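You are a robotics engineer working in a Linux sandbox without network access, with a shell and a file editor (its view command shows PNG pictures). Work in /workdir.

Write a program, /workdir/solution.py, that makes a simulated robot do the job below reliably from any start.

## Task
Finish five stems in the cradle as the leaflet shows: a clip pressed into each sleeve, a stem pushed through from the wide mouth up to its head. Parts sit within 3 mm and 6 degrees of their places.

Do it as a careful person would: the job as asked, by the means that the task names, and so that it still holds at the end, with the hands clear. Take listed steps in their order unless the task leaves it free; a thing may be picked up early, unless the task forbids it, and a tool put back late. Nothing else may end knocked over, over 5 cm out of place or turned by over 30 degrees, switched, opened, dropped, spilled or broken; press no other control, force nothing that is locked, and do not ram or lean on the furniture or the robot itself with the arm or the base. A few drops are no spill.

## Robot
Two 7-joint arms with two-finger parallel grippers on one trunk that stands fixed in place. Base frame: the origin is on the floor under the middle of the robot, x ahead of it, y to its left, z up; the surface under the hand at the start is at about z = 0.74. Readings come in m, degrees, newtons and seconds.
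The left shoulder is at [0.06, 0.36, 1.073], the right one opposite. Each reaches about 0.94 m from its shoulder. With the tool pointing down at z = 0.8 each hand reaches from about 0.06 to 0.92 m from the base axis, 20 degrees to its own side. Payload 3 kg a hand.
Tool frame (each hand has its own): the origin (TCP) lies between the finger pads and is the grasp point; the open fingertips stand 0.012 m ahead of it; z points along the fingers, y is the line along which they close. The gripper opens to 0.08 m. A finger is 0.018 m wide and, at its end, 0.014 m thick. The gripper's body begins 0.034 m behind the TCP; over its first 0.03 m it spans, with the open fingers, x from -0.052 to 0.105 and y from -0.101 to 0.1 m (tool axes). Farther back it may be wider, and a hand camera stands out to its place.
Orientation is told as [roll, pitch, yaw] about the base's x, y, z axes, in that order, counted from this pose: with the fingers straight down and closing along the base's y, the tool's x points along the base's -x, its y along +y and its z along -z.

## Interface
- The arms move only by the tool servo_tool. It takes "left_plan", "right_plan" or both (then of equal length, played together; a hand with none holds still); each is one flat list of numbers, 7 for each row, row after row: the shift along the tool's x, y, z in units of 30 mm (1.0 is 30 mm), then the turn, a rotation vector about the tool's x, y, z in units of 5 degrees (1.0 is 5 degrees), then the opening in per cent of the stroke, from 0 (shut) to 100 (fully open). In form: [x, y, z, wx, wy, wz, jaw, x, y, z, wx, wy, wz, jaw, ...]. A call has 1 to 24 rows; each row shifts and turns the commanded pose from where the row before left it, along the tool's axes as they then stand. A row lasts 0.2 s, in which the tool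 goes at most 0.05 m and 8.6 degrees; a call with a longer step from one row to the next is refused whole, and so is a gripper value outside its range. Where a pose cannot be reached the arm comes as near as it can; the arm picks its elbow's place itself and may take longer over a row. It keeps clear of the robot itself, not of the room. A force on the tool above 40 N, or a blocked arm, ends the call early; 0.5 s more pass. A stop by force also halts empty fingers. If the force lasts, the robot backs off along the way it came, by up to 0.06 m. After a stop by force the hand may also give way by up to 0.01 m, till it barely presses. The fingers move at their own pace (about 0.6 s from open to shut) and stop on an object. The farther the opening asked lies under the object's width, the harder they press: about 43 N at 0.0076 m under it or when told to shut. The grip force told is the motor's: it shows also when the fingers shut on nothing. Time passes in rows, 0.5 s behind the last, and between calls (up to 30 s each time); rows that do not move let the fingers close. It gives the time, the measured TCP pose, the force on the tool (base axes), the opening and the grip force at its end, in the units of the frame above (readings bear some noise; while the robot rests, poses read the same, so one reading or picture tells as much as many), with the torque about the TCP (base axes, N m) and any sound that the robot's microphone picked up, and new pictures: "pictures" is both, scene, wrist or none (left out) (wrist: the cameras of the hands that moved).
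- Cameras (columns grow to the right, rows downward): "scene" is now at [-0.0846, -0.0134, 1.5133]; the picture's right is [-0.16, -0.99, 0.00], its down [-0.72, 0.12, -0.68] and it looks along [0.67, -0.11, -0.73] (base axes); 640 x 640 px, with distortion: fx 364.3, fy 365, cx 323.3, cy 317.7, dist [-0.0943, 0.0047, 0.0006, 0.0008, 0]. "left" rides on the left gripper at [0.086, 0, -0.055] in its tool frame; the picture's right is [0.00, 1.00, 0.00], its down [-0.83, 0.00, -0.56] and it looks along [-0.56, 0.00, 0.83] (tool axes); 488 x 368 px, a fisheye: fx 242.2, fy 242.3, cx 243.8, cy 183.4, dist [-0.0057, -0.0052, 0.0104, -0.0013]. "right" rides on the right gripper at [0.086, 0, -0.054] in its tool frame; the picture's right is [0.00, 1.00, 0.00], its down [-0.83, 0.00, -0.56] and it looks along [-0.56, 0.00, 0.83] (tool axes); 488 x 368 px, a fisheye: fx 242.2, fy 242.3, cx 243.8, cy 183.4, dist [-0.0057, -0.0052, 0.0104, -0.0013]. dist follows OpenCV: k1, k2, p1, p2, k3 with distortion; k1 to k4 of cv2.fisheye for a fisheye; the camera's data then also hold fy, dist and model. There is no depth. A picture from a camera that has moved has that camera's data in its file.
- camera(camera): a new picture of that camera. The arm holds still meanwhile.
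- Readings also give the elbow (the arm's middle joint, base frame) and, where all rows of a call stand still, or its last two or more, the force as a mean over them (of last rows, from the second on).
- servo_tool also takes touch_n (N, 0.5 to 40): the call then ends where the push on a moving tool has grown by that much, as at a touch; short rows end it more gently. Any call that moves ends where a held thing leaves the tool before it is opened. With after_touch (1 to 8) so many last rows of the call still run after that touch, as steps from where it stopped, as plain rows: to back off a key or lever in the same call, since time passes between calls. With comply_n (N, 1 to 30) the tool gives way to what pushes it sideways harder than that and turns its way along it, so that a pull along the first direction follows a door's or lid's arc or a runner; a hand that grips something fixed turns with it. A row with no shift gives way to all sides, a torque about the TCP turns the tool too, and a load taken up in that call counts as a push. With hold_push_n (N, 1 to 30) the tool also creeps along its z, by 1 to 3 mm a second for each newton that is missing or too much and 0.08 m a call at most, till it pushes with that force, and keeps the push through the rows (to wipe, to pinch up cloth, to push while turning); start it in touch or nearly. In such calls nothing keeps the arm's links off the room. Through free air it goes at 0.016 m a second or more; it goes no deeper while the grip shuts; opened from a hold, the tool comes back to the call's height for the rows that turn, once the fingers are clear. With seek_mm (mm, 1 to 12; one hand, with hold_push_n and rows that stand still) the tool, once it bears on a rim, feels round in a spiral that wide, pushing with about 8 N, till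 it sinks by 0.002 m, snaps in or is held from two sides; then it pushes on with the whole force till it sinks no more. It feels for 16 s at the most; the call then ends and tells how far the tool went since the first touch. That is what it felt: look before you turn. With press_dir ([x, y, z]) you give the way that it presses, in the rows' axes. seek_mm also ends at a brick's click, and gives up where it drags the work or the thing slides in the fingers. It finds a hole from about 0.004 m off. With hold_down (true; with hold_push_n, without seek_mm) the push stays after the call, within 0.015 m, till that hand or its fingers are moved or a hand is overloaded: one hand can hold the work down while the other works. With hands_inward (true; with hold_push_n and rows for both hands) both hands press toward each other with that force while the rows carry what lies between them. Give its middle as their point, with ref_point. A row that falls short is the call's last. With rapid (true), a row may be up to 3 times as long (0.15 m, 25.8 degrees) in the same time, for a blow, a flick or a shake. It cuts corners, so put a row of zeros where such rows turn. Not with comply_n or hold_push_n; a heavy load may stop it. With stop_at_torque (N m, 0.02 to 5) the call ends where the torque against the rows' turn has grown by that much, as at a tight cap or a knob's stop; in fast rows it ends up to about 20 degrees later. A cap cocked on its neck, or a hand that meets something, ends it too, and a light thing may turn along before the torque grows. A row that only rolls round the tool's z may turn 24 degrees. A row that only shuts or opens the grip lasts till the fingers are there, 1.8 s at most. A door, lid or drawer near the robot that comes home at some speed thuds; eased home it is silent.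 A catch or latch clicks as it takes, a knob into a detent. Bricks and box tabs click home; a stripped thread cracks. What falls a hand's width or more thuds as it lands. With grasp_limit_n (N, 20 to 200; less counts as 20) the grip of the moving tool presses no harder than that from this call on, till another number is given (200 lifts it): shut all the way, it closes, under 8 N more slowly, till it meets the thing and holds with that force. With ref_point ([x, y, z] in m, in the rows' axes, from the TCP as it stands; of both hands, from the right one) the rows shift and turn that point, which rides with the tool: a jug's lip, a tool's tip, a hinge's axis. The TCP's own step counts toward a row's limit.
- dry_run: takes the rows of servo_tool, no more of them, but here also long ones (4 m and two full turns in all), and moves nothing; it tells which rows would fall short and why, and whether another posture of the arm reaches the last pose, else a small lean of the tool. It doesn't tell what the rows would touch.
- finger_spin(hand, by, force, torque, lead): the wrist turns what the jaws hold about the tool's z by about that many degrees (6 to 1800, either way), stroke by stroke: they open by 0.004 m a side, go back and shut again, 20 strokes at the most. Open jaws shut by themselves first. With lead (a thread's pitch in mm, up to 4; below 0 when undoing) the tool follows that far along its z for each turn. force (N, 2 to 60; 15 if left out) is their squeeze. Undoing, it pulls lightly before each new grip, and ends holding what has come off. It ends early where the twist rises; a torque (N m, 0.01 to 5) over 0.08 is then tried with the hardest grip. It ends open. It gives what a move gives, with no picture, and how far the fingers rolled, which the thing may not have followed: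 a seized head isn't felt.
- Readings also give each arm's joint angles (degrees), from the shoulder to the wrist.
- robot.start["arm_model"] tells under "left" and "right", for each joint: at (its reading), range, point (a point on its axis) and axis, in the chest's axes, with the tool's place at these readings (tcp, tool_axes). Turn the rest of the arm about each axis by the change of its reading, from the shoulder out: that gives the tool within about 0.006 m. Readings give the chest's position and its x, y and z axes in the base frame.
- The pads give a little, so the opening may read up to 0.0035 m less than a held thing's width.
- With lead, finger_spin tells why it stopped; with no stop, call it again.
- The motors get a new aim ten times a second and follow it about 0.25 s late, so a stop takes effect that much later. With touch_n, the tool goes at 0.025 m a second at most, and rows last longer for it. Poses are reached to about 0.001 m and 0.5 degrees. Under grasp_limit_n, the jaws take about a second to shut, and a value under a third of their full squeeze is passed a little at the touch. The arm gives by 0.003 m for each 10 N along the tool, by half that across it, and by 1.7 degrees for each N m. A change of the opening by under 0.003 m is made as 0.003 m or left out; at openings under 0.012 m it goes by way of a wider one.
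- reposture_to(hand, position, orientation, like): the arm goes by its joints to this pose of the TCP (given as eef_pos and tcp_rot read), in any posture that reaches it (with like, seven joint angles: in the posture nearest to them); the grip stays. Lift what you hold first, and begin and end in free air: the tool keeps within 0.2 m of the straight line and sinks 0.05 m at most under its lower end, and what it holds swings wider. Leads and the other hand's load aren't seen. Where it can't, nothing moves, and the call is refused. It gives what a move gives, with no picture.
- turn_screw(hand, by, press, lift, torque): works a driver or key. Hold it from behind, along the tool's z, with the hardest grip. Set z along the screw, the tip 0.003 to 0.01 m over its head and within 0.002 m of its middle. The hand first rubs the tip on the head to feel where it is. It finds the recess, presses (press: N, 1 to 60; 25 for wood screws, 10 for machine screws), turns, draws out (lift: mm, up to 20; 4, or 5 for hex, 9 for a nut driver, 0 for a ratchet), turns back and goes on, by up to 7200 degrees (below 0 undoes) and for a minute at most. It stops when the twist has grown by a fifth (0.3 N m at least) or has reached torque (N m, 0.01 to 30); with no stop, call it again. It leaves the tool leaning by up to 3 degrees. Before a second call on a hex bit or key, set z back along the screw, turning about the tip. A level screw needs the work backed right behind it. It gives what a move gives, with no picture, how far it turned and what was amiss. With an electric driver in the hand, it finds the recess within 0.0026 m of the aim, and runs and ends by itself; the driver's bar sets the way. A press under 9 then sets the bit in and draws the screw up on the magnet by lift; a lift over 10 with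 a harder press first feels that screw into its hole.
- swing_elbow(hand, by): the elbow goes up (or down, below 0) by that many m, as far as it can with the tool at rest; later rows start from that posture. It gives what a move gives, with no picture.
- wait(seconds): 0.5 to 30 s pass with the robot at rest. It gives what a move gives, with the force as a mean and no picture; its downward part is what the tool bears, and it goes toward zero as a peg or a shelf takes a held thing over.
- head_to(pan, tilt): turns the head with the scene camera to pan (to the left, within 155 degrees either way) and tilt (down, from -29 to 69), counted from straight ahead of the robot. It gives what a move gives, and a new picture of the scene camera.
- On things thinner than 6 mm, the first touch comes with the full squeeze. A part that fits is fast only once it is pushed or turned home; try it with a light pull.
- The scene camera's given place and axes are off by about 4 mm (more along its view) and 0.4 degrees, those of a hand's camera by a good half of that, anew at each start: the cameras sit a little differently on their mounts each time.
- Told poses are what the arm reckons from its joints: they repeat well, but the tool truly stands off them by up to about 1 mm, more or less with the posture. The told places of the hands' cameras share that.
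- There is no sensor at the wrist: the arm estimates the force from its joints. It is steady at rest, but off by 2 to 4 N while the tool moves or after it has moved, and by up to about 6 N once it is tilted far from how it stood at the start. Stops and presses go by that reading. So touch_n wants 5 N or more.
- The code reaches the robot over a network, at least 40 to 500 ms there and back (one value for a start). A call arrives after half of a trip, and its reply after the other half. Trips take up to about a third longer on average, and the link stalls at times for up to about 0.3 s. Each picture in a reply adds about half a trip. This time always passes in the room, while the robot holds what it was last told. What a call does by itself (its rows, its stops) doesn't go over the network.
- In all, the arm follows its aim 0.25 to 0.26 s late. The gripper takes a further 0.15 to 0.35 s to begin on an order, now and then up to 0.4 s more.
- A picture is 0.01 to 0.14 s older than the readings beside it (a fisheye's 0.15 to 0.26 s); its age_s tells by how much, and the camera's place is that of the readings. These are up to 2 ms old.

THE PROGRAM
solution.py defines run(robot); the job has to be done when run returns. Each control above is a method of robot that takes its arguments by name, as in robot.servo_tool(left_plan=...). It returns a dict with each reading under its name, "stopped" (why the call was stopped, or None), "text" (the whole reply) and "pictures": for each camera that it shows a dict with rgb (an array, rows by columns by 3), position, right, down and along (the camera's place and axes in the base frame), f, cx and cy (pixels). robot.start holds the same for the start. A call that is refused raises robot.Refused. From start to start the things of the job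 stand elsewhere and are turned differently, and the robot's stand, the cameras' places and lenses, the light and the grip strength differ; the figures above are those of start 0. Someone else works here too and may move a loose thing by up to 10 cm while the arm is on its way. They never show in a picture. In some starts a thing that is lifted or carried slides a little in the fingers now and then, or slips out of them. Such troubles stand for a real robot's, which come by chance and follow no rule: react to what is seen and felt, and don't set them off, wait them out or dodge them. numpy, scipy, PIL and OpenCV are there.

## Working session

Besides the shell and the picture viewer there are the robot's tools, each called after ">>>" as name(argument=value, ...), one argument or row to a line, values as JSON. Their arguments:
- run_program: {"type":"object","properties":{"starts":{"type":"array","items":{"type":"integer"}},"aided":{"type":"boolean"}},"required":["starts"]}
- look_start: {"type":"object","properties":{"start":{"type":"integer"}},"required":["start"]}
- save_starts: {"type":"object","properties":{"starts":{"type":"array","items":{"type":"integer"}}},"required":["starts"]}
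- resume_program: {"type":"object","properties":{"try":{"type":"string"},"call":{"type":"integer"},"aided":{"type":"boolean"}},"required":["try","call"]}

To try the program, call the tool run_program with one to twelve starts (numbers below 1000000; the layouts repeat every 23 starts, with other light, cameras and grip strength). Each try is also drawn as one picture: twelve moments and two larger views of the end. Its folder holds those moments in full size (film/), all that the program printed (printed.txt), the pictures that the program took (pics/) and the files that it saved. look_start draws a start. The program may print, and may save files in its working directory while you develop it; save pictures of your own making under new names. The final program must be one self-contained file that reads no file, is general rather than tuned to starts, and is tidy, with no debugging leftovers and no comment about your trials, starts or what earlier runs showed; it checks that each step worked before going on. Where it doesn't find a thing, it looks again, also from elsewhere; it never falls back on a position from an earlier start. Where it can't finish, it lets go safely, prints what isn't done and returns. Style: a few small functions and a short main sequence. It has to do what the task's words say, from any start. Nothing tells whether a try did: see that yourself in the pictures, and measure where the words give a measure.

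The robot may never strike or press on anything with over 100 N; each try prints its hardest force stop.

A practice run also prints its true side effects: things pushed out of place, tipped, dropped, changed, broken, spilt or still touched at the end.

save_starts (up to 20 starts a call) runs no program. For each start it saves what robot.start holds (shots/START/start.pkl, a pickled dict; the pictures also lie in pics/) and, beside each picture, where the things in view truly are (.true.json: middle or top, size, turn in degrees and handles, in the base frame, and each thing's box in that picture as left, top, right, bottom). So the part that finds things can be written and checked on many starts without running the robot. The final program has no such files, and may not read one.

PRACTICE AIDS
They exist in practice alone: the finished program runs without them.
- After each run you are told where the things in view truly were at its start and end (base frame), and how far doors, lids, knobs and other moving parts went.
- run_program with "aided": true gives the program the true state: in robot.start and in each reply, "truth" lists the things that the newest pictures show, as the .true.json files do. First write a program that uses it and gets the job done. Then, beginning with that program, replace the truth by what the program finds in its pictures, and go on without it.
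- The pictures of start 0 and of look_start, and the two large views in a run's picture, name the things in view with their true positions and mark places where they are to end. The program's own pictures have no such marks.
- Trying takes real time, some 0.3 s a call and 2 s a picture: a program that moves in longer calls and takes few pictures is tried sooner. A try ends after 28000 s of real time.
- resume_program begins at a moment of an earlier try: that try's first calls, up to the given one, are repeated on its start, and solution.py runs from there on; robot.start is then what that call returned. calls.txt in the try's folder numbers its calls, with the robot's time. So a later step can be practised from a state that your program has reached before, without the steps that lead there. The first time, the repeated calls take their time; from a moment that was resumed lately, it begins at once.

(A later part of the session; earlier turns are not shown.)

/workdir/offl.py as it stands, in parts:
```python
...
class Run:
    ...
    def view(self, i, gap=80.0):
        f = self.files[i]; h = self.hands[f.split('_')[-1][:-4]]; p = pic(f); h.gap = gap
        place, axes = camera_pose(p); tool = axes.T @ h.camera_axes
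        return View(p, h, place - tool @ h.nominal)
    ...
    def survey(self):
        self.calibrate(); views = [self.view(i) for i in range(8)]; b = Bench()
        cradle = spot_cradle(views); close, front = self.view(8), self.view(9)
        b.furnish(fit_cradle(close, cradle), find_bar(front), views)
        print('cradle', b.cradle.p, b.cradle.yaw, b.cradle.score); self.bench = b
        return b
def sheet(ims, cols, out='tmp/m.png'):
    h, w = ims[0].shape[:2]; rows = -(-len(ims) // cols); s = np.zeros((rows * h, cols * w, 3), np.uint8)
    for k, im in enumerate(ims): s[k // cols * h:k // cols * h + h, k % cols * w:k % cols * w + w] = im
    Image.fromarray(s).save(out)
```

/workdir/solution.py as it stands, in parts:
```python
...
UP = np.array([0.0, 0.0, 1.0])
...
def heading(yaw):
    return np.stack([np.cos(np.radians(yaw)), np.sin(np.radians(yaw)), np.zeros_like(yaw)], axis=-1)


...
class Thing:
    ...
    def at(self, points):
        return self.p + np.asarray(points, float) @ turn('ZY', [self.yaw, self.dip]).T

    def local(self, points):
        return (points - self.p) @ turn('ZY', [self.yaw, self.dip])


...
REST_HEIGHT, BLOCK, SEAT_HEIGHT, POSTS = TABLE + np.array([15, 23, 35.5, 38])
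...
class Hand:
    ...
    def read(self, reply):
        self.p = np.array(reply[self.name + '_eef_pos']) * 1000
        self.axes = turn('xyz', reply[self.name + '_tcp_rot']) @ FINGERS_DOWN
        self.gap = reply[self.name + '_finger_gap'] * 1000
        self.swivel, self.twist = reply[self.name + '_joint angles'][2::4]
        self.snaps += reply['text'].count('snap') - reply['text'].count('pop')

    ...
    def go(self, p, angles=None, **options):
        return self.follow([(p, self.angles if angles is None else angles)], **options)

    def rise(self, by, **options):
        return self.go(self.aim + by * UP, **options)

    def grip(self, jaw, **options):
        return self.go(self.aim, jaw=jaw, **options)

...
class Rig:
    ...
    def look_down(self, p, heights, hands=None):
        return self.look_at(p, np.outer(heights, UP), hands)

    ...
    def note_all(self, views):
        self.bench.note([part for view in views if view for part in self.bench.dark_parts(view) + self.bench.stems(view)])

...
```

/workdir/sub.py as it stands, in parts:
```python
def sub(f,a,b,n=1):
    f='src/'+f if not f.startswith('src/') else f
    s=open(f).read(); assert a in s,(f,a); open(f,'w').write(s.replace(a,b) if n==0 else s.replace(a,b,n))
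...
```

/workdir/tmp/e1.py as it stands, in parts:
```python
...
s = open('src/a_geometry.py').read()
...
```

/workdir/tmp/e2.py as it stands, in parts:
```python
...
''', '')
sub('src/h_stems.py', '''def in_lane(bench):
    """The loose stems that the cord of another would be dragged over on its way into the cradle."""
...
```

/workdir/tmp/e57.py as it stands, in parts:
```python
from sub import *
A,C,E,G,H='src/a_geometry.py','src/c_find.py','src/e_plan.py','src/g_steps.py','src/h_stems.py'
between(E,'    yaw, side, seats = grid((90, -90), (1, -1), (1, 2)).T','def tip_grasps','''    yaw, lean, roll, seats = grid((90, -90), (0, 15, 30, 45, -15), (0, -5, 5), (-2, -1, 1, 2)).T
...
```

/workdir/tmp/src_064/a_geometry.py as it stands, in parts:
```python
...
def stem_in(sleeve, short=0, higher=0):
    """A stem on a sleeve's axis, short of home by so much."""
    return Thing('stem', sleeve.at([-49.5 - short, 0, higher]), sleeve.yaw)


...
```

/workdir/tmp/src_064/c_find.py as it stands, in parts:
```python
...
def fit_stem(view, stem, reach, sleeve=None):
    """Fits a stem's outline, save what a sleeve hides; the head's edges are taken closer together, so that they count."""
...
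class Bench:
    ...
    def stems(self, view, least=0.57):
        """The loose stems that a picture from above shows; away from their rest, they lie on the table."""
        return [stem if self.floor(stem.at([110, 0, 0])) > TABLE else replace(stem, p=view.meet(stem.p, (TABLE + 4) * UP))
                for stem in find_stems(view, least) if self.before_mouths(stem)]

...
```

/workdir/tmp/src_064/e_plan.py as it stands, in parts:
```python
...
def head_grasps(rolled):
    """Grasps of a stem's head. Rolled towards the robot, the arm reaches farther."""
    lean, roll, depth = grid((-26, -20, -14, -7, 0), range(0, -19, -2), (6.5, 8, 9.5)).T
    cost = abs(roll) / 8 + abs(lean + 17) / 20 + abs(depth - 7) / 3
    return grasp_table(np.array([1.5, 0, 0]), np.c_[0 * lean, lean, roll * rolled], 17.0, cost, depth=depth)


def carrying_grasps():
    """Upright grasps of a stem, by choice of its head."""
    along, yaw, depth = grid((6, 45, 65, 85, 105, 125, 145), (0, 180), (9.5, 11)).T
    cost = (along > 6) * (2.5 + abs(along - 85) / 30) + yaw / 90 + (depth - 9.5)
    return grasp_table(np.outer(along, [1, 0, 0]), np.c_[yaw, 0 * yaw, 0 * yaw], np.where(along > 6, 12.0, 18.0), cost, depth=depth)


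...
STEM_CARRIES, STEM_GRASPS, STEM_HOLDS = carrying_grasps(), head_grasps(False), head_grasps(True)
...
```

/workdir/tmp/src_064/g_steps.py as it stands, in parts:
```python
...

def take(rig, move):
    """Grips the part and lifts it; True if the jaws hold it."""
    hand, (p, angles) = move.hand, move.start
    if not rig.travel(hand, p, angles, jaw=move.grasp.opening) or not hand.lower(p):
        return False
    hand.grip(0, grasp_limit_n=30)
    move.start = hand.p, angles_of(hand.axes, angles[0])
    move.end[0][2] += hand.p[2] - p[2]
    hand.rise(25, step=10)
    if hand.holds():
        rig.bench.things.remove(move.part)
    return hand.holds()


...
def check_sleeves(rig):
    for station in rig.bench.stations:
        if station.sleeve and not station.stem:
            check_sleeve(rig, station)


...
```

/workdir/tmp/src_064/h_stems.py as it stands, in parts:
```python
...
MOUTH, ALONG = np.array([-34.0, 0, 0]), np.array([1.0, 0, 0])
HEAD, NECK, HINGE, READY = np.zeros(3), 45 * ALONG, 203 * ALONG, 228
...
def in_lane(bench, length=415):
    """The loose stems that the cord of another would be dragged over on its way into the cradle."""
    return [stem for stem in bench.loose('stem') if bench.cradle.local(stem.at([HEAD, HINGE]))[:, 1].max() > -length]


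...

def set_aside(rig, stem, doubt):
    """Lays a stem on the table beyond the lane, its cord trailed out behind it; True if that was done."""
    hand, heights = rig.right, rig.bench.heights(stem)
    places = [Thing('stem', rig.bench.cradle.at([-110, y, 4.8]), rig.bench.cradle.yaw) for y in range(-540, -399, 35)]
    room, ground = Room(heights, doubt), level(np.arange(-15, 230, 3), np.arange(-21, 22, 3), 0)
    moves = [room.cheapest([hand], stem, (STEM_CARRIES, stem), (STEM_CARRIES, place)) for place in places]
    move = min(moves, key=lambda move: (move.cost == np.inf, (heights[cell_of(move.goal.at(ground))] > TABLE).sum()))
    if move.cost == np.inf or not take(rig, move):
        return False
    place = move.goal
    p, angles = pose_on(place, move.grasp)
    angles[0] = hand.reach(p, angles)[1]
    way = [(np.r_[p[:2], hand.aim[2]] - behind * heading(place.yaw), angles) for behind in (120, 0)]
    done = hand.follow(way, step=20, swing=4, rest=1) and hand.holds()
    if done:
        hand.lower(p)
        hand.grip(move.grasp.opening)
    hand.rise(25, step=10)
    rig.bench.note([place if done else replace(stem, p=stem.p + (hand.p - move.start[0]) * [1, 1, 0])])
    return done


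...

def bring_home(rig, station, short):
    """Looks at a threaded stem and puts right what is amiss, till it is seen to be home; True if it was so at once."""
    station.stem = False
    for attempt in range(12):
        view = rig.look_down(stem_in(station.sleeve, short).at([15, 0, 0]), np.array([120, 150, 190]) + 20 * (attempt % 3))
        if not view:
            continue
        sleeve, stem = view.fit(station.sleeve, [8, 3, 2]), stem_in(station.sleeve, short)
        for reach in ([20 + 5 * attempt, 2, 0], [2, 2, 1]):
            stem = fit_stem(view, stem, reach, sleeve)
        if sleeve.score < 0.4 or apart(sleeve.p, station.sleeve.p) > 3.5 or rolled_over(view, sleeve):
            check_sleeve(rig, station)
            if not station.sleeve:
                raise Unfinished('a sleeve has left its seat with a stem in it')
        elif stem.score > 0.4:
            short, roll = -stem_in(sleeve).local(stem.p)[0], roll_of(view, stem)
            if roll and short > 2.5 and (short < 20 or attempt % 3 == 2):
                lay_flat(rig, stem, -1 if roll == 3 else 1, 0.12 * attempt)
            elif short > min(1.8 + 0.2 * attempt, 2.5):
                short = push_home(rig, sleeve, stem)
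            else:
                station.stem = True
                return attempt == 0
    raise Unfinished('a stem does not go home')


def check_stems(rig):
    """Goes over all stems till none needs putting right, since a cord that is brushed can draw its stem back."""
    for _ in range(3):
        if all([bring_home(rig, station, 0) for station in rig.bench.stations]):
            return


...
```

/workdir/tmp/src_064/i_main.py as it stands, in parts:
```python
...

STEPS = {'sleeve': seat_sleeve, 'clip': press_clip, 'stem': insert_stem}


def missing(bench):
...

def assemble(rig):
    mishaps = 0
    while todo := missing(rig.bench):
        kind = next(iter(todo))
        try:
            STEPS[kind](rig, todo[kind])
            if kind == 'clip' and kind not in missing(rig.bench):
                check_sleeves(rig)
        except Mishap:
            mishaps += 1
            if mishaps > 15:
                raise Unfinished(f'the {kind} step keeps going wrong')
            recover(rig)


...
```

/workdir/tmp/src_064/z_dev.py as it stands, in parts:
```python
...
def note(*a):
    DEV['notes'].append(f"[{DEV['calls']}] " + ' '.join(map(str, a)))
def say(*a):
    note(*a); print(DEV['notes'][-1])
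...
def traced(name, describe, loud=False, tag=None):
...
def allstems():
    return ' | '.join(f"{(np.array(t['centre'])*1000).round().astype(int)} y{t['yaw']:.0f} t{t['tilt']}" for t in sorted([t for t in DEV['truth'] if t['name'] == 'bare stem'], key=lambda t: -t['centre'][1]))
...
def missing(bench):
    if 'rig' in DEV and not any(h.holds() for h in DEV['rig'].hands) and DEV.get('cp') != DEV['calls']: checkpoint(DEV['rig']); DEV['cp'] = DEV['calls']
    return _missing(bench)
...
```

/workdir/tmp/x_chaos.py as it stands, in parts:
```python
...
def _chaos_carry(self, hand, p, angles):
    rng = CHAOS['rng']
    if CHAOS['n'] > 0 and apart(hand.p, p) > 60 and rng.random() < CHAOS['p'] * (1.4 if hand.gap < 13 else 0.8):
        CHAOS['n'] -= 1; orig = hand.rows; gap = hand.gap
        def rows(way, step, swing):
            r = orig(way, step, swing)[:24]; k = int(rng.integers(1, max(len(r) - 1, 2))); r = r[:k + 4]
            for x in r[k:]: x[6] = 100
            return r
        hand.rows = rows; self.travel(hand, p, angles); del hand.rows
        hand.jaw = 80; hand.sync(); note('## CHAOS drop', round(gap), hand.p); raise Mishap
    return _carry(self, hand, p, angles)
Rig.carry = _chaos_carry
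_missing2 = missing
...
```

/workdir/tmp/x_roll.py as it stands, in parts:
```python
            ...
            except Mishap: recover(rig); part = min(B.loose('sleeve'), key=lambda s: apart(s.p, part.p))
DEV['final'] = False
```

View /workdir/runs/064_start83/film.png

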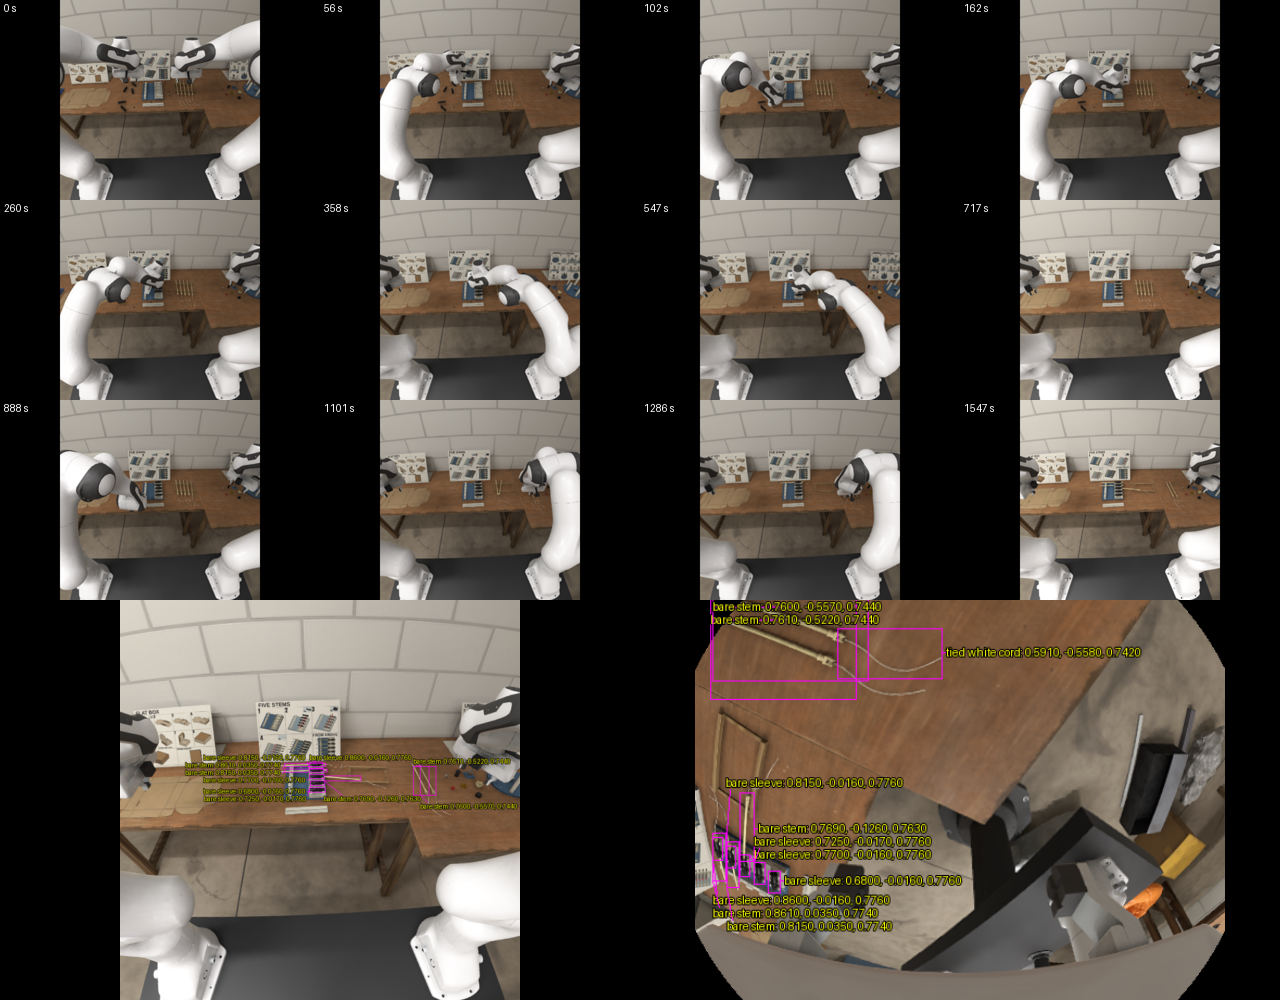

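```bash
cd /workdir && cat > t107.py <<'EOF'
from offl import *
r = Run('064_start83'); b = r.survey()
sheet([r.view(i).picture['rgb'] for i in (84, 85, 86, 88)], 2)
sl = b.stations[2].seat
for i in (86, 87, 88):
    v = r.view(i); print(i, [(s.p.round().tolist(), round(s.yaw), round(float(s.score), 2)) for s in b.stems(v, 0.4)])
    st = stem_in(sl, 0)
    for reach in ([20, 2, 0], [2, 2, 1]): st = fit_stem(v, st, reach, sl)
    print('   home fit', st.p, round(float(st.score), 2))
EOF
python t107.py; cat src/e_plan.py | sed -n 1,140p
```

```text
left [([0.89, -0.84, -0.41], 0.69), ([0.89, -0.89, -0.46], 0.83), ([0.95, -0.89, -0.46], 0.78), ([0.89, -0.89, -0.41], 0.78)]
right [([0.95, 1.08, -3.68], 0.73), ([0.89, 1.1, -3.62], 0.76), ([0.96, 1.0, -3.55], 0.7), ([1.11, 1.05, -3.52], 0.52)]
cradle [770.3 -17.6 740. ] 0.04880958511284916 0.42125887
86 [([767.0, -50.0, 744.0], -88, 0.49)]
   home fit [771.9 -77.4 775.5] 0.29
87 [([768.0, -50.0, 744.0], -89, 0.54)]
   home fit [771.7 -81.9 775.5] 0.27
88 [([768.0, -50.0, 744.0], -89, 0.58)]
   home fit [772.  -79.1 775.5] 0.31


# ---------------------------------------------------------------- planning

def hand_model():
    """Points on the underside of the shut hand, and how far each moves with the opening."""
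    across = np.linspace(-1, 1, 15)
    fingers = np.vstack([grid(xs, across * outer, [z]) for xs, outer, z in (
        ((-8.7, 0, 8.7), 14, 12), ((-8.7, 8.7), 14, 4), ((-8.7, 8.7), 15, -6), ((-8.7, 8.7), 28, -20))])
    body = np.vstack([grid((-21, 0, 21), np.linspace(-100, 100, 23), [-33.5]), grid((-32, 32), across * 100, [-70]),
                      grid((-52, -36), (-16, 0, 16), (-39, -77)), grid((74, 90, 107), (-20, -7, 7, 20), (-46, -79)),
                      grid((-50, 50), (-30, 0, 30), (-105, -200))])
    spread = np.r_[np.resize(across / 2, len(fingers)), np.zeros(len(body))]
    return np.vstack([fingers, body]), np.outer(spread, [0, 1, 0])


HAND_POINTS, HAND_SPREAD = hand_model()


def hand_points(p, angles, opening):
    return p[..., None, :] + (HAND_POINTS + np.multiply.outer(opening, HAND_SPREAD)) @ np.swapaxes(attitude(angles), -1, -2)


def grasp_table(middle, angles, opening, cost, lies=0, square=False, depth=None):
    """Hand poses in a part's frame, with `middle` at a depth between the pads, or else at their lowest edge.

    `lies` is the hand's yaw to the part once the jaws have turned it; a square grasp holds it by its ends.
    """
    if depth is None:
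        between = np.array([0, 0, 12]) + np.outer(np.sign(angles[:, 1]), [-8.7, 0, 0])
        middle = middle + np.outer(np.abs(np.sin(np.radians(angles[:, 2]))) * (opening / 2 + 14), UP)
    else:
        between = np.outer(depth, [0, 0, 1])
    table = np.recarray(len(angles), [('tcp', float, 3), ('angles', float, 3), ('opening', float), ('cost', float),
                                      ('lies', float), ('square', bool)])
    table.tcp = middle - np.einsum('nij,nj->ni', attitude(angles), between)
    table.angles, table.opening, table.cost, table.lies, table.square = angles, opening, cost, lies, square
    return table


def patch_shift(lean, depth):
    """A leaning pad touches a part in a triangle: how far behind that its lowest corner is."""
    return np.sign(lean) * np.minimum(0.67 * depth / np.tan(np.radians(2 * np.abs(lean) + 1e-6)), 2 + depth / 2.2)


def sleeve_grasps():
    """By the ends, or across the barrel; an askew sleeve turns between the jaws."""
    leans = (0, 15, 25, 35, 45, -15)
    yaw, lean, x, z = grid((90, -90), leans, (0, -3, 3), (-3, 1.5)).T
    middle = heading(yaw) * patch_shift(lean, 8 - z)[:, None] + np.c_[x, 0 * x, z]
    ends = grasp_table(middle, np.c_[yaw, lean, 0 * yaw], 80.0, abs(lean - 27) / 20 + abs(x) / 2 + (z + 3) / 3,
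                       yaw, (lean > 20) & (x == 0))
    lies, askew, lean, x = grid((0, 180), range(-45, 46, 15), leans, (-23, 28)).T
    middle = heading(lies + askew) * patch_shift(lean, 7)[:, None] + np.c_[x, 0 * x, 0 * x - 4.5]
    sides = grasp_table(middle, np.c_[lies + askew, lean, 0 * lean], 28 + 0.7 * abs(askew),
                        2 + abs(askew) / 15 + abs(lean - 20) / 20, lies)
    return np.concatenate([ends, sides]).view(np.recarray)


def clip_grasps(kind):
    """Besides the square grasps: askew ones, ones by an edge, and ones in which a finger sweeps the clip along."""
    length, width, height = 2 * SHAPES[kind][0].max(axis=0)
    yaw, lean, roll, aside, sweep = grid(np.arange(-180, 180, 7.5), (0, 10, 20, 25, 30, 35, 45, -15), (0, -4, 4),
                                         range(-2, 3), (0, -3, 3, -16, 16, -28, 28)).T
    lies = np.round(yaw / 90) * 90
    square = (abs(yaw) == 90) & (lean >= 20) & (roll == 0) & (aside == 0) & (sweep == 0)
    opening = abs(heading(yaw)) @ [width, length, 0] + 7 + 2 * np.maximum(abs(sweep) - 1, 0)
    depth = height - np.where(square, 2.9, 1.0)
    patch = (depth - abs(roll) * (opening + 28) / 115) / np.sin(np.radians(2 * abs(lean) + 1)) * 2
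    overhang = np.maximum(np.where(abs(lies) == 90, width, length) - patch, 0)
    cost = (((yaw - lies) / 20) ** 2 + abs(yaw - lies) * overhang / 20 + abs(sweep) / 8 + abs(aside) / 2 + abs(roll) / 2
            + abs(lean - 22) / 30)
    shift = patch_shift(lean, depth) + aside * np.where(lean == 0, 4.2, 2)
    middle = heading(yaw) * shift[:, None] + heading(yaw + 90) * sweep[:, None] + np.outer(height / 2 - depth, UP)
    return grasp_table(middle, np.c_[yaw, lean, roll], opening, cost, lies, square)[(roll == 0) | (abs(sweep) < 4)]


def presses():
    """Poses of the shut hand in which its lowest point is at the origin."""
    yaw, lean, roll, along = grid(range(-180, 180, 15), (0, 10, 20, 30, 40, 50, -15), range(-16, 17, 8), (-1, 0, 1)).T
    middle = heading(yaw + 90) * (14 * np.sign(roll) + 10 * along)[:, None]
    cost = abs(roll) / 6 + abs(along) + abs(lean) / 20
    return grasp_table(middle, np.c_[yaw, lean, roll], 0.0, cost)[(roll == 0) | (along == 0)]


def rakes():
    """Poses of the open hand with one fingertip edgewise at the origin, and the other one or two seats aside."""
    yaw, lean, roll, seats = grid((90, -90), (0, 15, 30, 45, -15), (0, -5, 5), (-2, -1, 1, 2)).T
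    table = grasp_table(np.zeros(3), np.c_[yaw, lean, roll], abs(seats) * SEAT_PITCH - 14, abs(lean) / 15 + abs(roll) / 2, depth=12 + 0 * yaw)
    aside = attitude(table.angles)[..., 1] * seats[:, None] * SEAT_PITCH / 2
    table.tcp += aside + attitude(table.angles)[..., 0] * 8.7 * np.sign(lean)[:, None]
    return table[aside[:, 2] > -0.1]


def tip_grasps(kind, lean, shift):
    """A clip that is taken by its ends at one lean and let go at the other falls on its next face."""
    yaw = np.array([90.0] if 'side' in kind else [90.0, -90.0])
    middle = heading(yaw) * shift + (0.6 + SHAPES[kind][0][:, 2].min()) * UP
    return grasp_table(middle, np.c_[yaw, 0 * yaw + lean, 0 * yaw], 19.0, 0, yaw)


def roll_grasps(side):
    """A sleeve that is taken by its ends at one lean and let go at the other rolls on, its pocket rising from this side."""
    yaw, middle = grid((90, -90), (22.5, 12.5)).T
    table = grasp_table(np.zeros(3), np.c_[yaw, middle + 22.5 * side * np.sign(yaw), 0 * yaw], 80.0, 0, yaw, depth=7.8 + 0 * yaw)
    table.tcp += attitude(table.angles) @ [3, 0, 0]
    return table


def head_grasps(rolled):
    """Grasps of a stem's head. Rolled towards the robot, the arm reaches farther."""
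    lean, roll, depth = grid((-26, -20, -14, -7, 0), range(0, -19, -2), (6.5, 8, 9.5)).T
    cost = abs(roll) / 8 + abs(lean + 17) / 20 + abs(depth - 7) / 3
    return grasp_table(np.array([1.5, 0, 0]), np.c_[0 * lean, lean, roll * rolled], 17.0, cost, depth=depth)


def carrying_grasps():
    """Upright grasps of a stem, by choice of its head."""
    along, yaw, depth = grid((6, 45, 65, 85, 105, 125, 145), (0, 180), (9.5, 11)).T
    cost = (along > 6) * (2.5 + abs(along - 85) / 30) + yaw / 90 + (depth - 9.5)
    return grasp_table(np.outer(along, [1, 0, 0]), np.c_[yaw, 0 * yaw, 0 * yaw], np.where(along > 6, 12.0, 18.0), cost, depth=depth)


def combs():
    """Poses of the open hand astride a stem's shaft, just behind the tip's hinge."""
    yaw, lean = grid((0, 180), range(-20, 41, 10)).T
    return grasp_table(np.array([180, 0, 0]), np.c_[yaw, lean, 0 * yaw], 26.0, abs(lean) / 20, depth=5 + 0 * yaw)


def pushes():
    """Poses of the shut hand in which a fingertip's corner stands behind a stem's head, beside the cord."""
    yaw, lean = grid((90, 100, 110), (25, 35, 40, 45, 50)).T
    table = grasp_table(np.array([0, 1.5, 0]), np.c_[yaw, lean, 0 * yaw], 0.0, abs(lean - 40) / 15 + (yaw - 90) / 20, depth=12 + 0 * yaw)
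    table.tcp -= attitude(table.angles) @ [8.7, -14, 0]
    return table


def wipes():
    """Poses of the shut, leaning hand in which the fingertips' lowest edge lies along x, through the origin."""
    yaw, lean, along = grid((90, -90), (25, 35, 45), (-6, 0)).T
```

View /workdir/tmp/m.png

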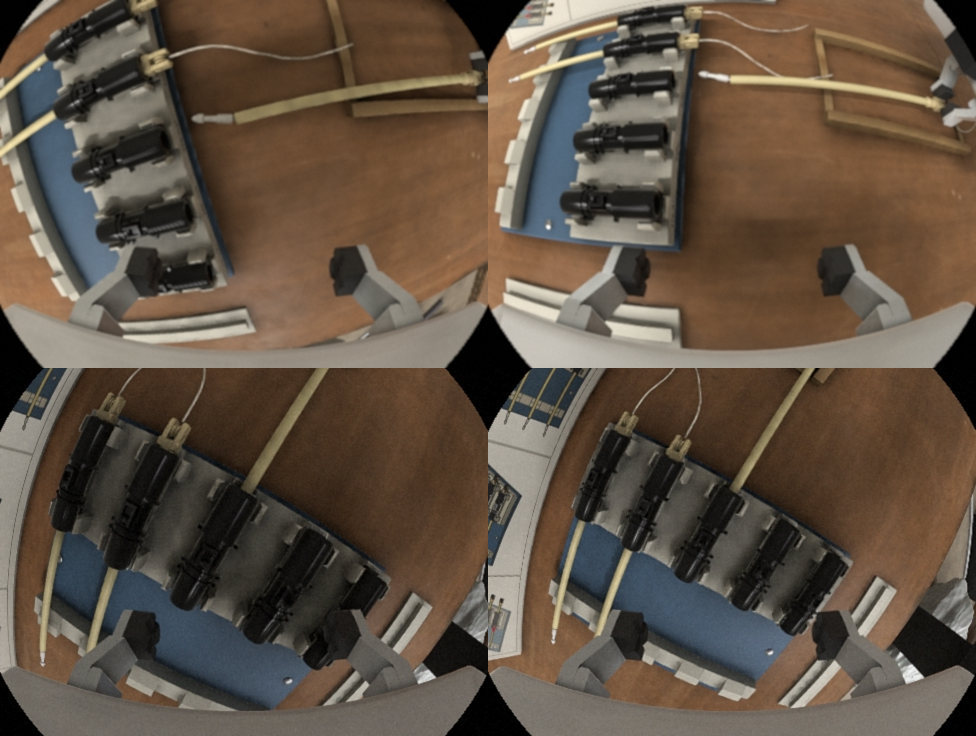

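```bash
cd /workdir && sed -n 140,276p src/e_plan.py
```

```text
    yaw, lean, along = grid((90, -90), (25, 35, 45), (-6, 0)).T
    return grasp_table(np.outer(along, [1, 0, 0]), np.c_[yaw, lean, 0 * yaw], 0.0, abs(lean - 35) / 15 - along / 4)


def nudges():
    """Poses of the half open hand in which the lowest corner of a pad is at the origin and faces along x."""
    yaw, lean, roll = grid((90, -90), (25, 35), range(-20, 21, 5)).T
    table = grasp_table(3 * heading(yaw), np.c_[yaw, lean, roll], 26.0, abs(roll) / 5, depth=12 + 0 * yaw)
    table.tcp += attitude(table.angles) @ [8.7, 0, 0] - attitude(table.angles)[..., 1] * 13 * np.sign(yaw)[:, None]
    return table


GRASPS = {kind: clip_grasps(kind) if 'clip' in kind else sleeve_grasps() for kind in SHAPES if kind[:4] in ('clip', 'slee')}
PRESSES, RAKES, PUSHES, WIPES, COMBS, NUDGES = presses(), rakes(), pushes(), wipes(), combs(), nudges()
STEM_CARRIES, STEM_GRASPS, STEM_HOLDS = carrying_grasps(), head_grasps(False), head_grasps(True)


def pose_on(part, grasp):
    return part.at(grasp.tcp), grasp.angles + [part.yaw, 0, 0]


@dataclass(eq=False)
class Move:
    """A way to bring a part to a goal: the hand, its grasp, and its poses at both ends."""
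    cost: float
    hand: Hand
    grasp: np.record
    part: Thing
    goal: Thing
    start: tuple
    end: tuple
    slides: bool = False

    def carried(self, point):
        """Where a point on the part's x axis is now, if the part has not slid since the jaws centred it."""
        in_tool = (self.part.at(point) - self.start[0]) @ attitude(self.start[1]) * [1, 0, 1]
        return self.hand.p + self.hand.axes @ in_tool


def cost_of(move):
    return move.cost


class Room:
    """The free space above the table. After failures, doubt makes the choice among grasps vary."""

    def __init__(self, heights, doubt=0):
        self.doubt = doubt
        margins = (1, 2, 4, 7, 12)
        grown = [maximum_filter(heights, 2 * margin + 1) for margin in margins]
        self.maps = [tops + (margin - 1) / 2 * (tops > TABLE + 20) for tops, margin in zip(grown, margins)]

    def leeway(self, points):
        """How many of the five ever wider margins round each set of points are free."""
        cells = cell_of(points)
        return sum((heights[cells] < points[..., 2]).all(axis=-1) for heights in self.maps)

    def cost(self, hand, p, angles, opening):
        """What the hand risks in each of the poses: infinite if it is blocked or out of reach."""
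        cost = hand.reach(p, angles)[0]
        near = np.flatnonzero(cost < np.inf)
        for some in np.array_split(near, len(near) // 1000 + 1) * (len(near) > 0):
            leeway = self.leeway(hand_points(p[some], angles[some], np.broadcast_to(opening, len(p))[some]))
            cost[some] += np.array([np.inf, 6, 3, 1.2, 0.4, 0])[leeway]
        return cost

    def cheapest(self, hands, part, *stages):
        """The best move of a part. Each stage is a table of grasps and the place where the hand takes them up."""
        moves = []
        for hand in hands:
            cost = stages[0][0].cost + self.doubt * np.random.random(len(stages[0][0]))
            for grasps, place in stages:
                left = np.isfinite(cost)
                if left.any():
                    cost[left] += self.cost(hand, *pose_on(place, grasps[left]), grasps.opening[left])
            best = cost.argmin()
            start, end = [pose_on(place, grasps[best]) for grasps, place in (stages[0], stages[-1])]
            moves.append(Move(cost[best], hand, stages[0][0][best], part, stages[-1][1], start, end))
        return min(moves, key=cost_of)

    def straight(self, hands, part, goals):
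        """The best move that finishes with a part: to a goal, the first ones rather, or else over on its next face."""
        if part.kind == 'sleeve astray':
            return Move(np.inf, hands[0], None, part, part, None, None)
        if part.kind.startswith('sleeve on'):
            side = 1 if part.kind.endswith('left') else -1
            move = self.cheapest(hands, part, (roll_grasps(side), part), (roll_grasps(-side), part))
            return replace(move, goal=replace(part, kind='sleeve'))
        if part.kind not in ('sleeve', 'clip'):
            move = self.cheapest(hands, part, (tip_grasps(part.kind, -22, -7), part), (tip_grasps(part.kind, 47, 6), part))
            return replace(move, goal=replace(part, kind='clip on its side', yaw=move.end[1][0] - 90))
        square, shut = [GRASPS[part.kind][GRASPS[part.kind].square] for _ in range(2)]
        shut.opening = 0
        moves = [self.cheapest(hands, part, (square, part), (shut, replace(goal, p=goal.p + 5 * UP))) for goal in goals]
        moves = [replace(move, goal=goal, end=pose_on(goal, move.grasp)) for move, goal in zip(moves, goals)]
        return min(moves, key=lambda move: move.cost + goals.index(move.goal))

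    def aside(self, hands, part, goals, spots):
        """The best move to a free spot from which the part can go straight on."""
        grasps = GRASPS[part.kind]
        pick = self.cheapest(hands[:1], part, (grasps[(grasps.opening < 80) | (abs(part.dip) < 10)], part))
        moves = []
        for spot, yaw in itertools.product(spots if pick.cost < np.inf else [], range(0, 360, 30)):
            p, angles = pose_on(Thing(part.kind, spot, yaw + pick.grasp.lies - pick.grasp.angles[0]), pick.grasp)
            risk = self.cost(pick.hand, p[None], angles[None], pick.grasp.opening)[0]
            if risk < 2:
                goal = Thing(part.kind.removesuffix(' astray'), spot, yaw)
                onward = min(self.straight(hands, goal, goals).cost, 6)
                moves.append(replace(pick, cost=pick.cost + risk + onward, goal=goal, end=(p, angles)))
        return min(moves, key=cost_of, default=replace(pick, cost=np.inf))

    def drag(self, hands, part):
        """The best way to slide a clip under a fingertip to where it can be gripped."""
        top, plain = SHAPES[part.kind][0][:, 2].max() * UP, GRASPS[part.kind][GRASPS[part.kind].cost < 1.5]
        moves = []
        for length, way in grid((20, 35, 50, 75, 100), range(0, 360, 15)):
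            path = part.p + np.outer(np.linspace(0, length, 13), heading(way))
            floor = self.maps[1][cell_of(path)]
            goal = replace(part, p=np.r_[path[-1, :2], floor[-1]] + top)
            if floor[2:].max() < part.p[2] and goal.p[0] > min(part.p[0], FRONT):
                onward = self.cheapest(hands, goal, (plain, goal)).cost + length / 30 + (part.p[2] - goal.p[2]) / 4
                if onward < min([9] + [move.cost for move in moves]):
                    move = self.cheapest(hands, part, *[(PRESSES, replace(part, p=p + top)) for p in path[::4]])
                    moves.append(replace(move, cost=move.cost / 2 + onward, goal=goal, slides=True))
        return moves

    def rake(self, hands, part, cradle):
        """A fingertip's stroke for a clip that lies between two seats: towards the middle of their gap, or else out along it."""
        x, y, z = cradle.local(part.p) + SHAPES[part.kind][0][:, 2].max() * UP
        off = max(x % SEAT_PITCH - SEAT_PITCH / 2, x - 111)
        if abs(off) > 2 and abs(y) < 22:
            start, stroke = np.array([x - off + np.clip(off, -2.5, 2.5), np.clip(y, -11, 11), z]), [-np.clip(off, -5, 5), 0, 0]
        else:
            start, stroke = np.array([x - off, y, z]), [0, (52 if y > -20 else -52) - y, 0]
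        ends = [replace(cradle, p=cradle.at(p)) for p in (start, start + stroke)]
        move = self.cheapest(hands, part, *[(RAKES, end) for end in ends])
        return replace(move, goal=replace(part, p=part.p + ends[1].p - ends[0].p), slides=True)
```

```bash
cd /workdir && cat > tmp/e3.py <<'EOF'
from sub import *
sub('src/g_steps.py', '''def take(rig, move):
    """Grips the part and lifts it; True if the jaws hold it."""''', '''def take(rig, move, drawn=0):
    """Grips the part, draws it back along itself by so much and lifts it; True if the jaws hold it."""''')
sub('src/g_steps.py', '''    move.end[0][2] += hand.p[2] - p[2]
    hand.rise(25, step=10)
''', '''    move.end[0][2] += hand.p[2] - p[2]
    if drawn and not hand.go(hand.aim - drawn * heading(move.part.yaw) + 3 * UP, touch_n=10):
        hand.grip(move.grasp.opening)
    hand.rise(25, step=10)
''')
sub('src/h_stems.py', '''def set_aside(rig, stem, doubt):
    """Lays a stem on the table beyond the lane, its cord trailed out behind it; True if that was done."""
    hand, heights = rig.right, rig.bench.heights(stem)
''', '''def set_aside(rig, stem, doubt, drawn=0):
    """Lays a stem on the table beyond the lane, its cord trailed out behind it; True if that was done."""
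    hand, heights, grasps = rig.right, rig.bench.heights(stem), SHAFT_CARRIES if drawn else STEM_CARRIES
''')
sub('src/h_stems.py', "(STEM_CARRIES, stem), (STEM_CARRIES, place))", "(grasps, stem), (grasps, place))")
sub('src/h_stems.py', '''    if move.cost == np.inf or not take(rig, move):
        return False
    place = move.goal''', '''    if move.cost == np.inf or not take(rig, move, drawn):
        return False
    place = move.goal''')
sub('src/e_plan.py', '''STEM_CARRIES, STEM_GRASPS, STEM_HOLDS = carrying_grasps(), head_grasps(False), head_grasps(True)
''', '''STEM_CARRIES, STEM_GRASPS, STEM_HOLDS = carrying_grasps(), head_grasps(False), head_grasps(True)
SHAFT_CARRIES = STEM_CARRIES[STEM_CARRIES.tcp[:, 0] > 26]
''')
sub('src/h_stems.py', '''def bring_home(rig, station, short):''', '''def withdraw(rig, sleeve, doubt):
    """Looks in the lane for a stem that has stayed behind, and draws it out of the sleeve if need be; True if it lies loose again."""
    bench, view = rig.bench, rig.look_down(sleeve.at([-170, 0, 0]), [210, 240], [rig.right])
    for stem in bench.stems(view, 0.45) if view else []:
        depth, aside, _ = sleeve.local(stem.at(HINGE))
        if depth > MOUTH[0] - 25 and abs(aside) < 20:
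            stem.p[2] = REST_HEIGHT + 4
            bench.note([stem])
            if set_aside(rig, stem, doubt, drawn=depth + 80):
                return True
            bench.things = [thing for thing in bench.things if thing not in in_lane(bench, 385)]
            return False
    rig.note_all([view])
    return bool(in_lane(bench, 385))


def bring_home(rig, station, short):''')
sub('src/h_stems.py', '''                station.stem = True
                return attempt == 0
''', '''                station.stem = True
                return attempt == 0
        elif attempt > 1 and withdraw(rig, sleeve, attempt / 6):
            raise Mishap
''')
sub('src/i_main.py', '''STEPS = {'sleeve': seat_sleeve, 'clip': press_clip, 'stem': insert_stem}
''', '''STEPS = {'sleeve': seat_sleeve, 'clip': press_clip, 'stem': insert_stem}
CHECKS = {'clip': check_sleeves, 'stem': check_stems}
''')
sub('src/i_main.py', '''            if kind == 'clip' and kind not in missing(rig.bench):
                check_sleeves(rig)
''', '''            if kind in CHECKS and kind not in missing(rig.bench):
                CHECKS[kind](rig)
''')
sub('src/i_main.py', '''        assemble(rig)
        check_stems(rig)
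''', '''        assemble(rig)
''')
EOF
PYTHONPATH=. python tmp/e3.py && ./build.sh && cp solution.py tmp/solution_065.py && cat > t108.py <<'EOF'
from offl import *
import pickle, zlib, base64
r = Run('064_start83'); b = r.survey()
st = pickle.loads(zlib.decompress(base64.b64decode(open(sorted(glob.glob('runs/061_start60/cp_*.txt'))[0]).read())))
for d in st['hands']:
    d['camera_place'] = r.hands[d['name']].camera_place; d['jaw'] = 0 if d['name'] == 'right' else 80
tup = lambda t: t and (t.kind, t.p, float(t.yaw), float(t.score))
st.update(cradle=tup(b.cradle), leaflet=b.leaflet, fixed=b.fixed, in_the_way=b.in_the_way, calls=790,
          things=[('stem', np.array([660., y, 744]), 0., 0.7) for y in (-522, -557)],
          stations=[(tup(s.seat), ('sleeve', np.array([860. - 45 * k, -16.5, 775.5]), 90., 0.6), True, k < 2) for k, s in enumerate(b.stations)])
cp = base64.b64encode(zlib.compress(pickle.dumps(st), 9)).decode()
open('tmp/x_res.py', 'w').write("CP='" + cp + "'\n" + '''
traced('withdraw', lambda r, *a: f'{r} {allstems()}', loud=True)
_insert = STEPS['stem']
def _first(rig, stations):
    STEPS['stem'] = _insert
    hand = rig.right
    say('gap at resume', hand.gap, hand.p, hand.robot.start['right_grip_force'], hand.robot.start['text'][:300])
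    hand.robot.camera(camera='right')
    hand.grip(17); hand.go(hand.aim - 25 * hand.axes[:, 2], step=8)
    bring_home(rig, stations[0], 0)
STEPS['stem'] = _first
''')
print(SHAFT_CARRIES.tcp[::4], len(SHAFT_CARRIES))
EOF
python t108.py && ./build.sh src/z_dev.py tmp/x_res.py
```

```text
1832 solution.py
left [([0.89, -0.84, -0.41], 0.69), ([0.89, -0.89, -0.46], 0.83), ([0.95, -0.89, -0.46], 0.78), ([0.89, -0.89, -0.41], 0.78)]
right [([0.95, 1.08, -3.68], 0.73), ([0.89, 1.1, -3.62], 0.76), ([0.96, 1.0, -3.55], 0.7), ([1.11, 1.05, -3.52], 0.52)]
cradle [770.3 -17.6 740. ] 0.04880958511284916 0.42125887
[[ 45.    0.    9.5]
 [ 65.    0.    9.5]
 [ 85.    0.    9.5]
 [105.    0.    9.5]
 [125.    0.    9.5]
 [145.    0.    9.5]] 24
1990 solution.py
```

>>> resume_program(
  try="064_start83",
  call=790,
  aided=true,
)

```text
start 83: the program ran to its end; ended at 1761 s after 136 calls; force stops 1, the hardest at 40 N; side effects: none; picture: runs/065_start83/film.png
truly, at the start (base frame, m): bare sleeve middle [0.636, 0.308, 0.748], turned -83.0 degrees; bare stem middle [0.797, -0.198, 0.755], turned -2.0 degrees; bare sleeve middle [0.802, 0.304, 0.748], turned -13.0 degrees; bare stem middle [0.794, -0.234, 0.755], turned -4.0 degrees; bare sleeve middle [0.776, 0.23, 0.748], turned -167.0 degrees; bare stem middle [0.791, -0.27, 0.755], turned -5.0 degrees; bare sleeve middle [0.562, 0.282, 0.748], turned 43.0 degrees; bare stem middle [0.787, -0.305, 0.755], turned -6.0 degrees; bare sleeve middle [0.874, 0.227, 0.748], turned -143.0 degrees; bare stem middle [0.784, -0.341, 0.755], turned -8.0 degrees; roller clip middle [0.574, 0.193, 0.742], turned -110.0 degrees; roller clip middle [0.624, 0.051, 0.742], turned -169.0 degrees;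 tied white cord middle [0.633, -0.199, 0.745]; tied white cord middle [0.629, -0.231, 0.745]; tied white cord middle [0.625, -0.266, 0.745]; tied white cord middle [0.621, -0.3, 0.744]
truly, at the end (base frame, m): bare sleeve middle [0.86, -0.016, 0.776], turned 90.0 degrees; bare stem middle [0.861, 0.035, 0.774], turned 90.0 degrees; bare sleeve middle [0.68, -0.016, 0.776], turned 90.0 degrees; bare stem middle [0.815, 0.035, 0.774], turned 90.0 degrees; bare sleeve middle [0.77, -0.016, 0.776], turned 90.0 degrees; bare stem middle [0.769, 0.035, 0.774], turned 90.0 degrees; bare sleeve middle [0.725, -0.016, 0.776], turned 91.0 degrees; bare stem middle [0.725, 0.035, 0.774], turned 90.0 degrees; bare sleeve middle [0.815, -0.016, 0.776], turned 90.0 degrees; bare stem middle [0.679, 0.035, 0.774], turned 90.0 degrees; roller clip middle [0.815, -0.014, 0.784], turned 90.0 degrees; roller clip middle [0.725, -0.014, 0.784], turned 91.0 degrees; roller clip middle [0.86, -0.014, 0.784], turned 91.0 degrees; roller clip middle [0.68, -0.014, 0.784], turned 89.0 degrees; roller clip middle [0.77, -0.014, 0.784], turned 90.0 degrees; flat brown box right lid wing middle [0.614, 0.551, 0.741], turned to 0.0 degrees (shut 90.0, open 0.0)
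truly, parts that move: flat brown box right lid wing turns from 90 (shut) to 0 (open) degrees: 0 at the start, 0 to 0 on the way, 0 at the end; flat brown box right back ear turns from 90 (shut) to 0 (open) degrees: 0 at the start, 0 to 0 on the way, 0 at the end; flat brown box lid turns from 90 (shut) to 0 (open) degrees: 0 at the start, 0 to 0 on the way, 0 at the end; flat brown box right side turns from 90 (shut) to 0 (open) degrees: 0 at the start, 0 to 0 on the way, 0 at the end; flat brown box lid flap turns from 90 (shut) to 0 (open) degrees: 0 at the start, 0 to 0 on the way, 0 at the end; flat brown box left lid wing turns from 90 (shut) to 0 (open) degrees: 0 at the start, 0 to 0 on the way, 0 at the end; flat brown box left back ear turns from 90 (shut) to 0 (open) degrees: 0 at the start, 0 to 0 on the way, 0 at the end; white tip turns from 0 (shut) to 90 (open) degrees: 6.8 at the start, -20.4 to 6.8 on the way, -4.3 at the end
[790] gap at resume 10.8 [770.3 -65.  785.3] 27.4 t: 1485.8
left_eef_pos: [0.4819, 0.5404, 1.0192]
left_tcp_rot: [0.2, 0.0, -90.3]
left_contact_force: [0.2, -0.7, 0.4]
left_ft_torque: [0.13, -0.15, -0.05]
left_finger_gap: 0.0
left_grip_force: 23.1
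left_joint angles: [-15.7, -11.6, -7.4, 139.8, -1.7, 51.5, -112.1]
left_elbow: [0.0731, 0.3749, 1.3989
[926] ## real 256
```

```bash
cd /workdir && . tmp/f.sh && f 065_start83 790 803; grep -n "40 N\|force" runs/065_start83/notes.txt | cut -c1-260 | head -5; python - <<'EOF'
s = open('tmp/x_res.py').read()
s = s.replace("    hand.grip(17); hand.go(hand.aim - 25 * hand.axes[:, 2], step=8)\n", "    hand.jaw = 80\n    say('stems', allstems())\n")
s += "\nDEV['final'] = False\n"
open('tmp/x_res.py', 'w').write(s)
EOF
./build.sh src/z_dev.py tmp/x_res.py
```

```text
[790] gap at resume 10.8 [770.3 -65.  785.3] 27.4 t: 1485.8
[792] r 1 [769.8 -64.1 785.1] [ 0.  -7.3 90.2] F [ 0.3 -0.1  0.4] gap 16.8    
[793] r 4 [769.9 -67.3 809.8] [ 0.  -7.3 90.2] F [ 0.3 -0.6 -0.9] gap 16.8    
[794] r 9 [738.9   3.9 815.8] [  0.1  20.2 120.1] F [-2.3 -0.1  0.5] gap 79.8    
[795] r 1 [738.9   4.  810.7] [  0.1  20.2 120. ] F [-1.6  0.5  0.6] gap 79.8  {'touch_n': 8}  
[796] r 2 [739.    4.  810.9] [  0.1  20.2 120. ] F [-1.6  0.5  0.6] gap 79.8    
[797] ## head roll 0 mid [769.6  35.8 775.5] s0.52 true [769.  35. 774.] y90.0 t0 z[0.77, 0.778] sleeve [770. -16. 776.] y90.0 t0 z[0.767, 0.784]
[797] ## bring_home  5s
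[798] r 16 [ 675.1 -466.6  860. ] [  0.1  20.1 120.1] F [-1.1  0.5  0.6] gap 79.8    
[799] r 2 [ 675.2 -466.9  860.2] [  0.   20.1 120.1] F [-0.8 -0.1  0.9] gap 79.8    
[801] r 9 [ 692.  -393.6  816.6] [-0.2 50.  89.9] F [-1.9  1.2  0.1] gap 79.8    
[802] r 1 [ 691.7 -394.3  774.5] [-0.1 50.  90. ] F [-1.8  1.1 -0.6] gap 79.8  {'touch_n': 8}  
[803] r 2 [ 691.8 -394.1  774.8] [-0.1 49.9 90. ] F [-1.8  1.2 -0.7] gap 79.8    
4:left_contact_force: [0.2, -0.7, 0.4]
7:left_grip_force: 23.1
32:[814] r 1 [ 662.5 -522.7  754. ] [ 0.  -6.9  0. ] F [-0.1 -0.4  0.2] gap 10.8 J [ -7  41  -8 112  18  21 -29] {'grasp_limit_n': 30} stopped in row 1 (right hand): the force on the tool passed its limit at 40 N (the readings are from after the stop); the com
65:[841] r 9 [725.  -64.4 785.4] [-0.2 -6.8 90.3] F [-0.3 -2.7  0.5] gap 10.8 J [ 13  53  12  83  -5  42 -66] {'touch_n': 7} stopped in row 9 (right hand): the force on the tool changed by as much as was asked; the commanded pose now lies on the row's line, as
1993 solution.py
```

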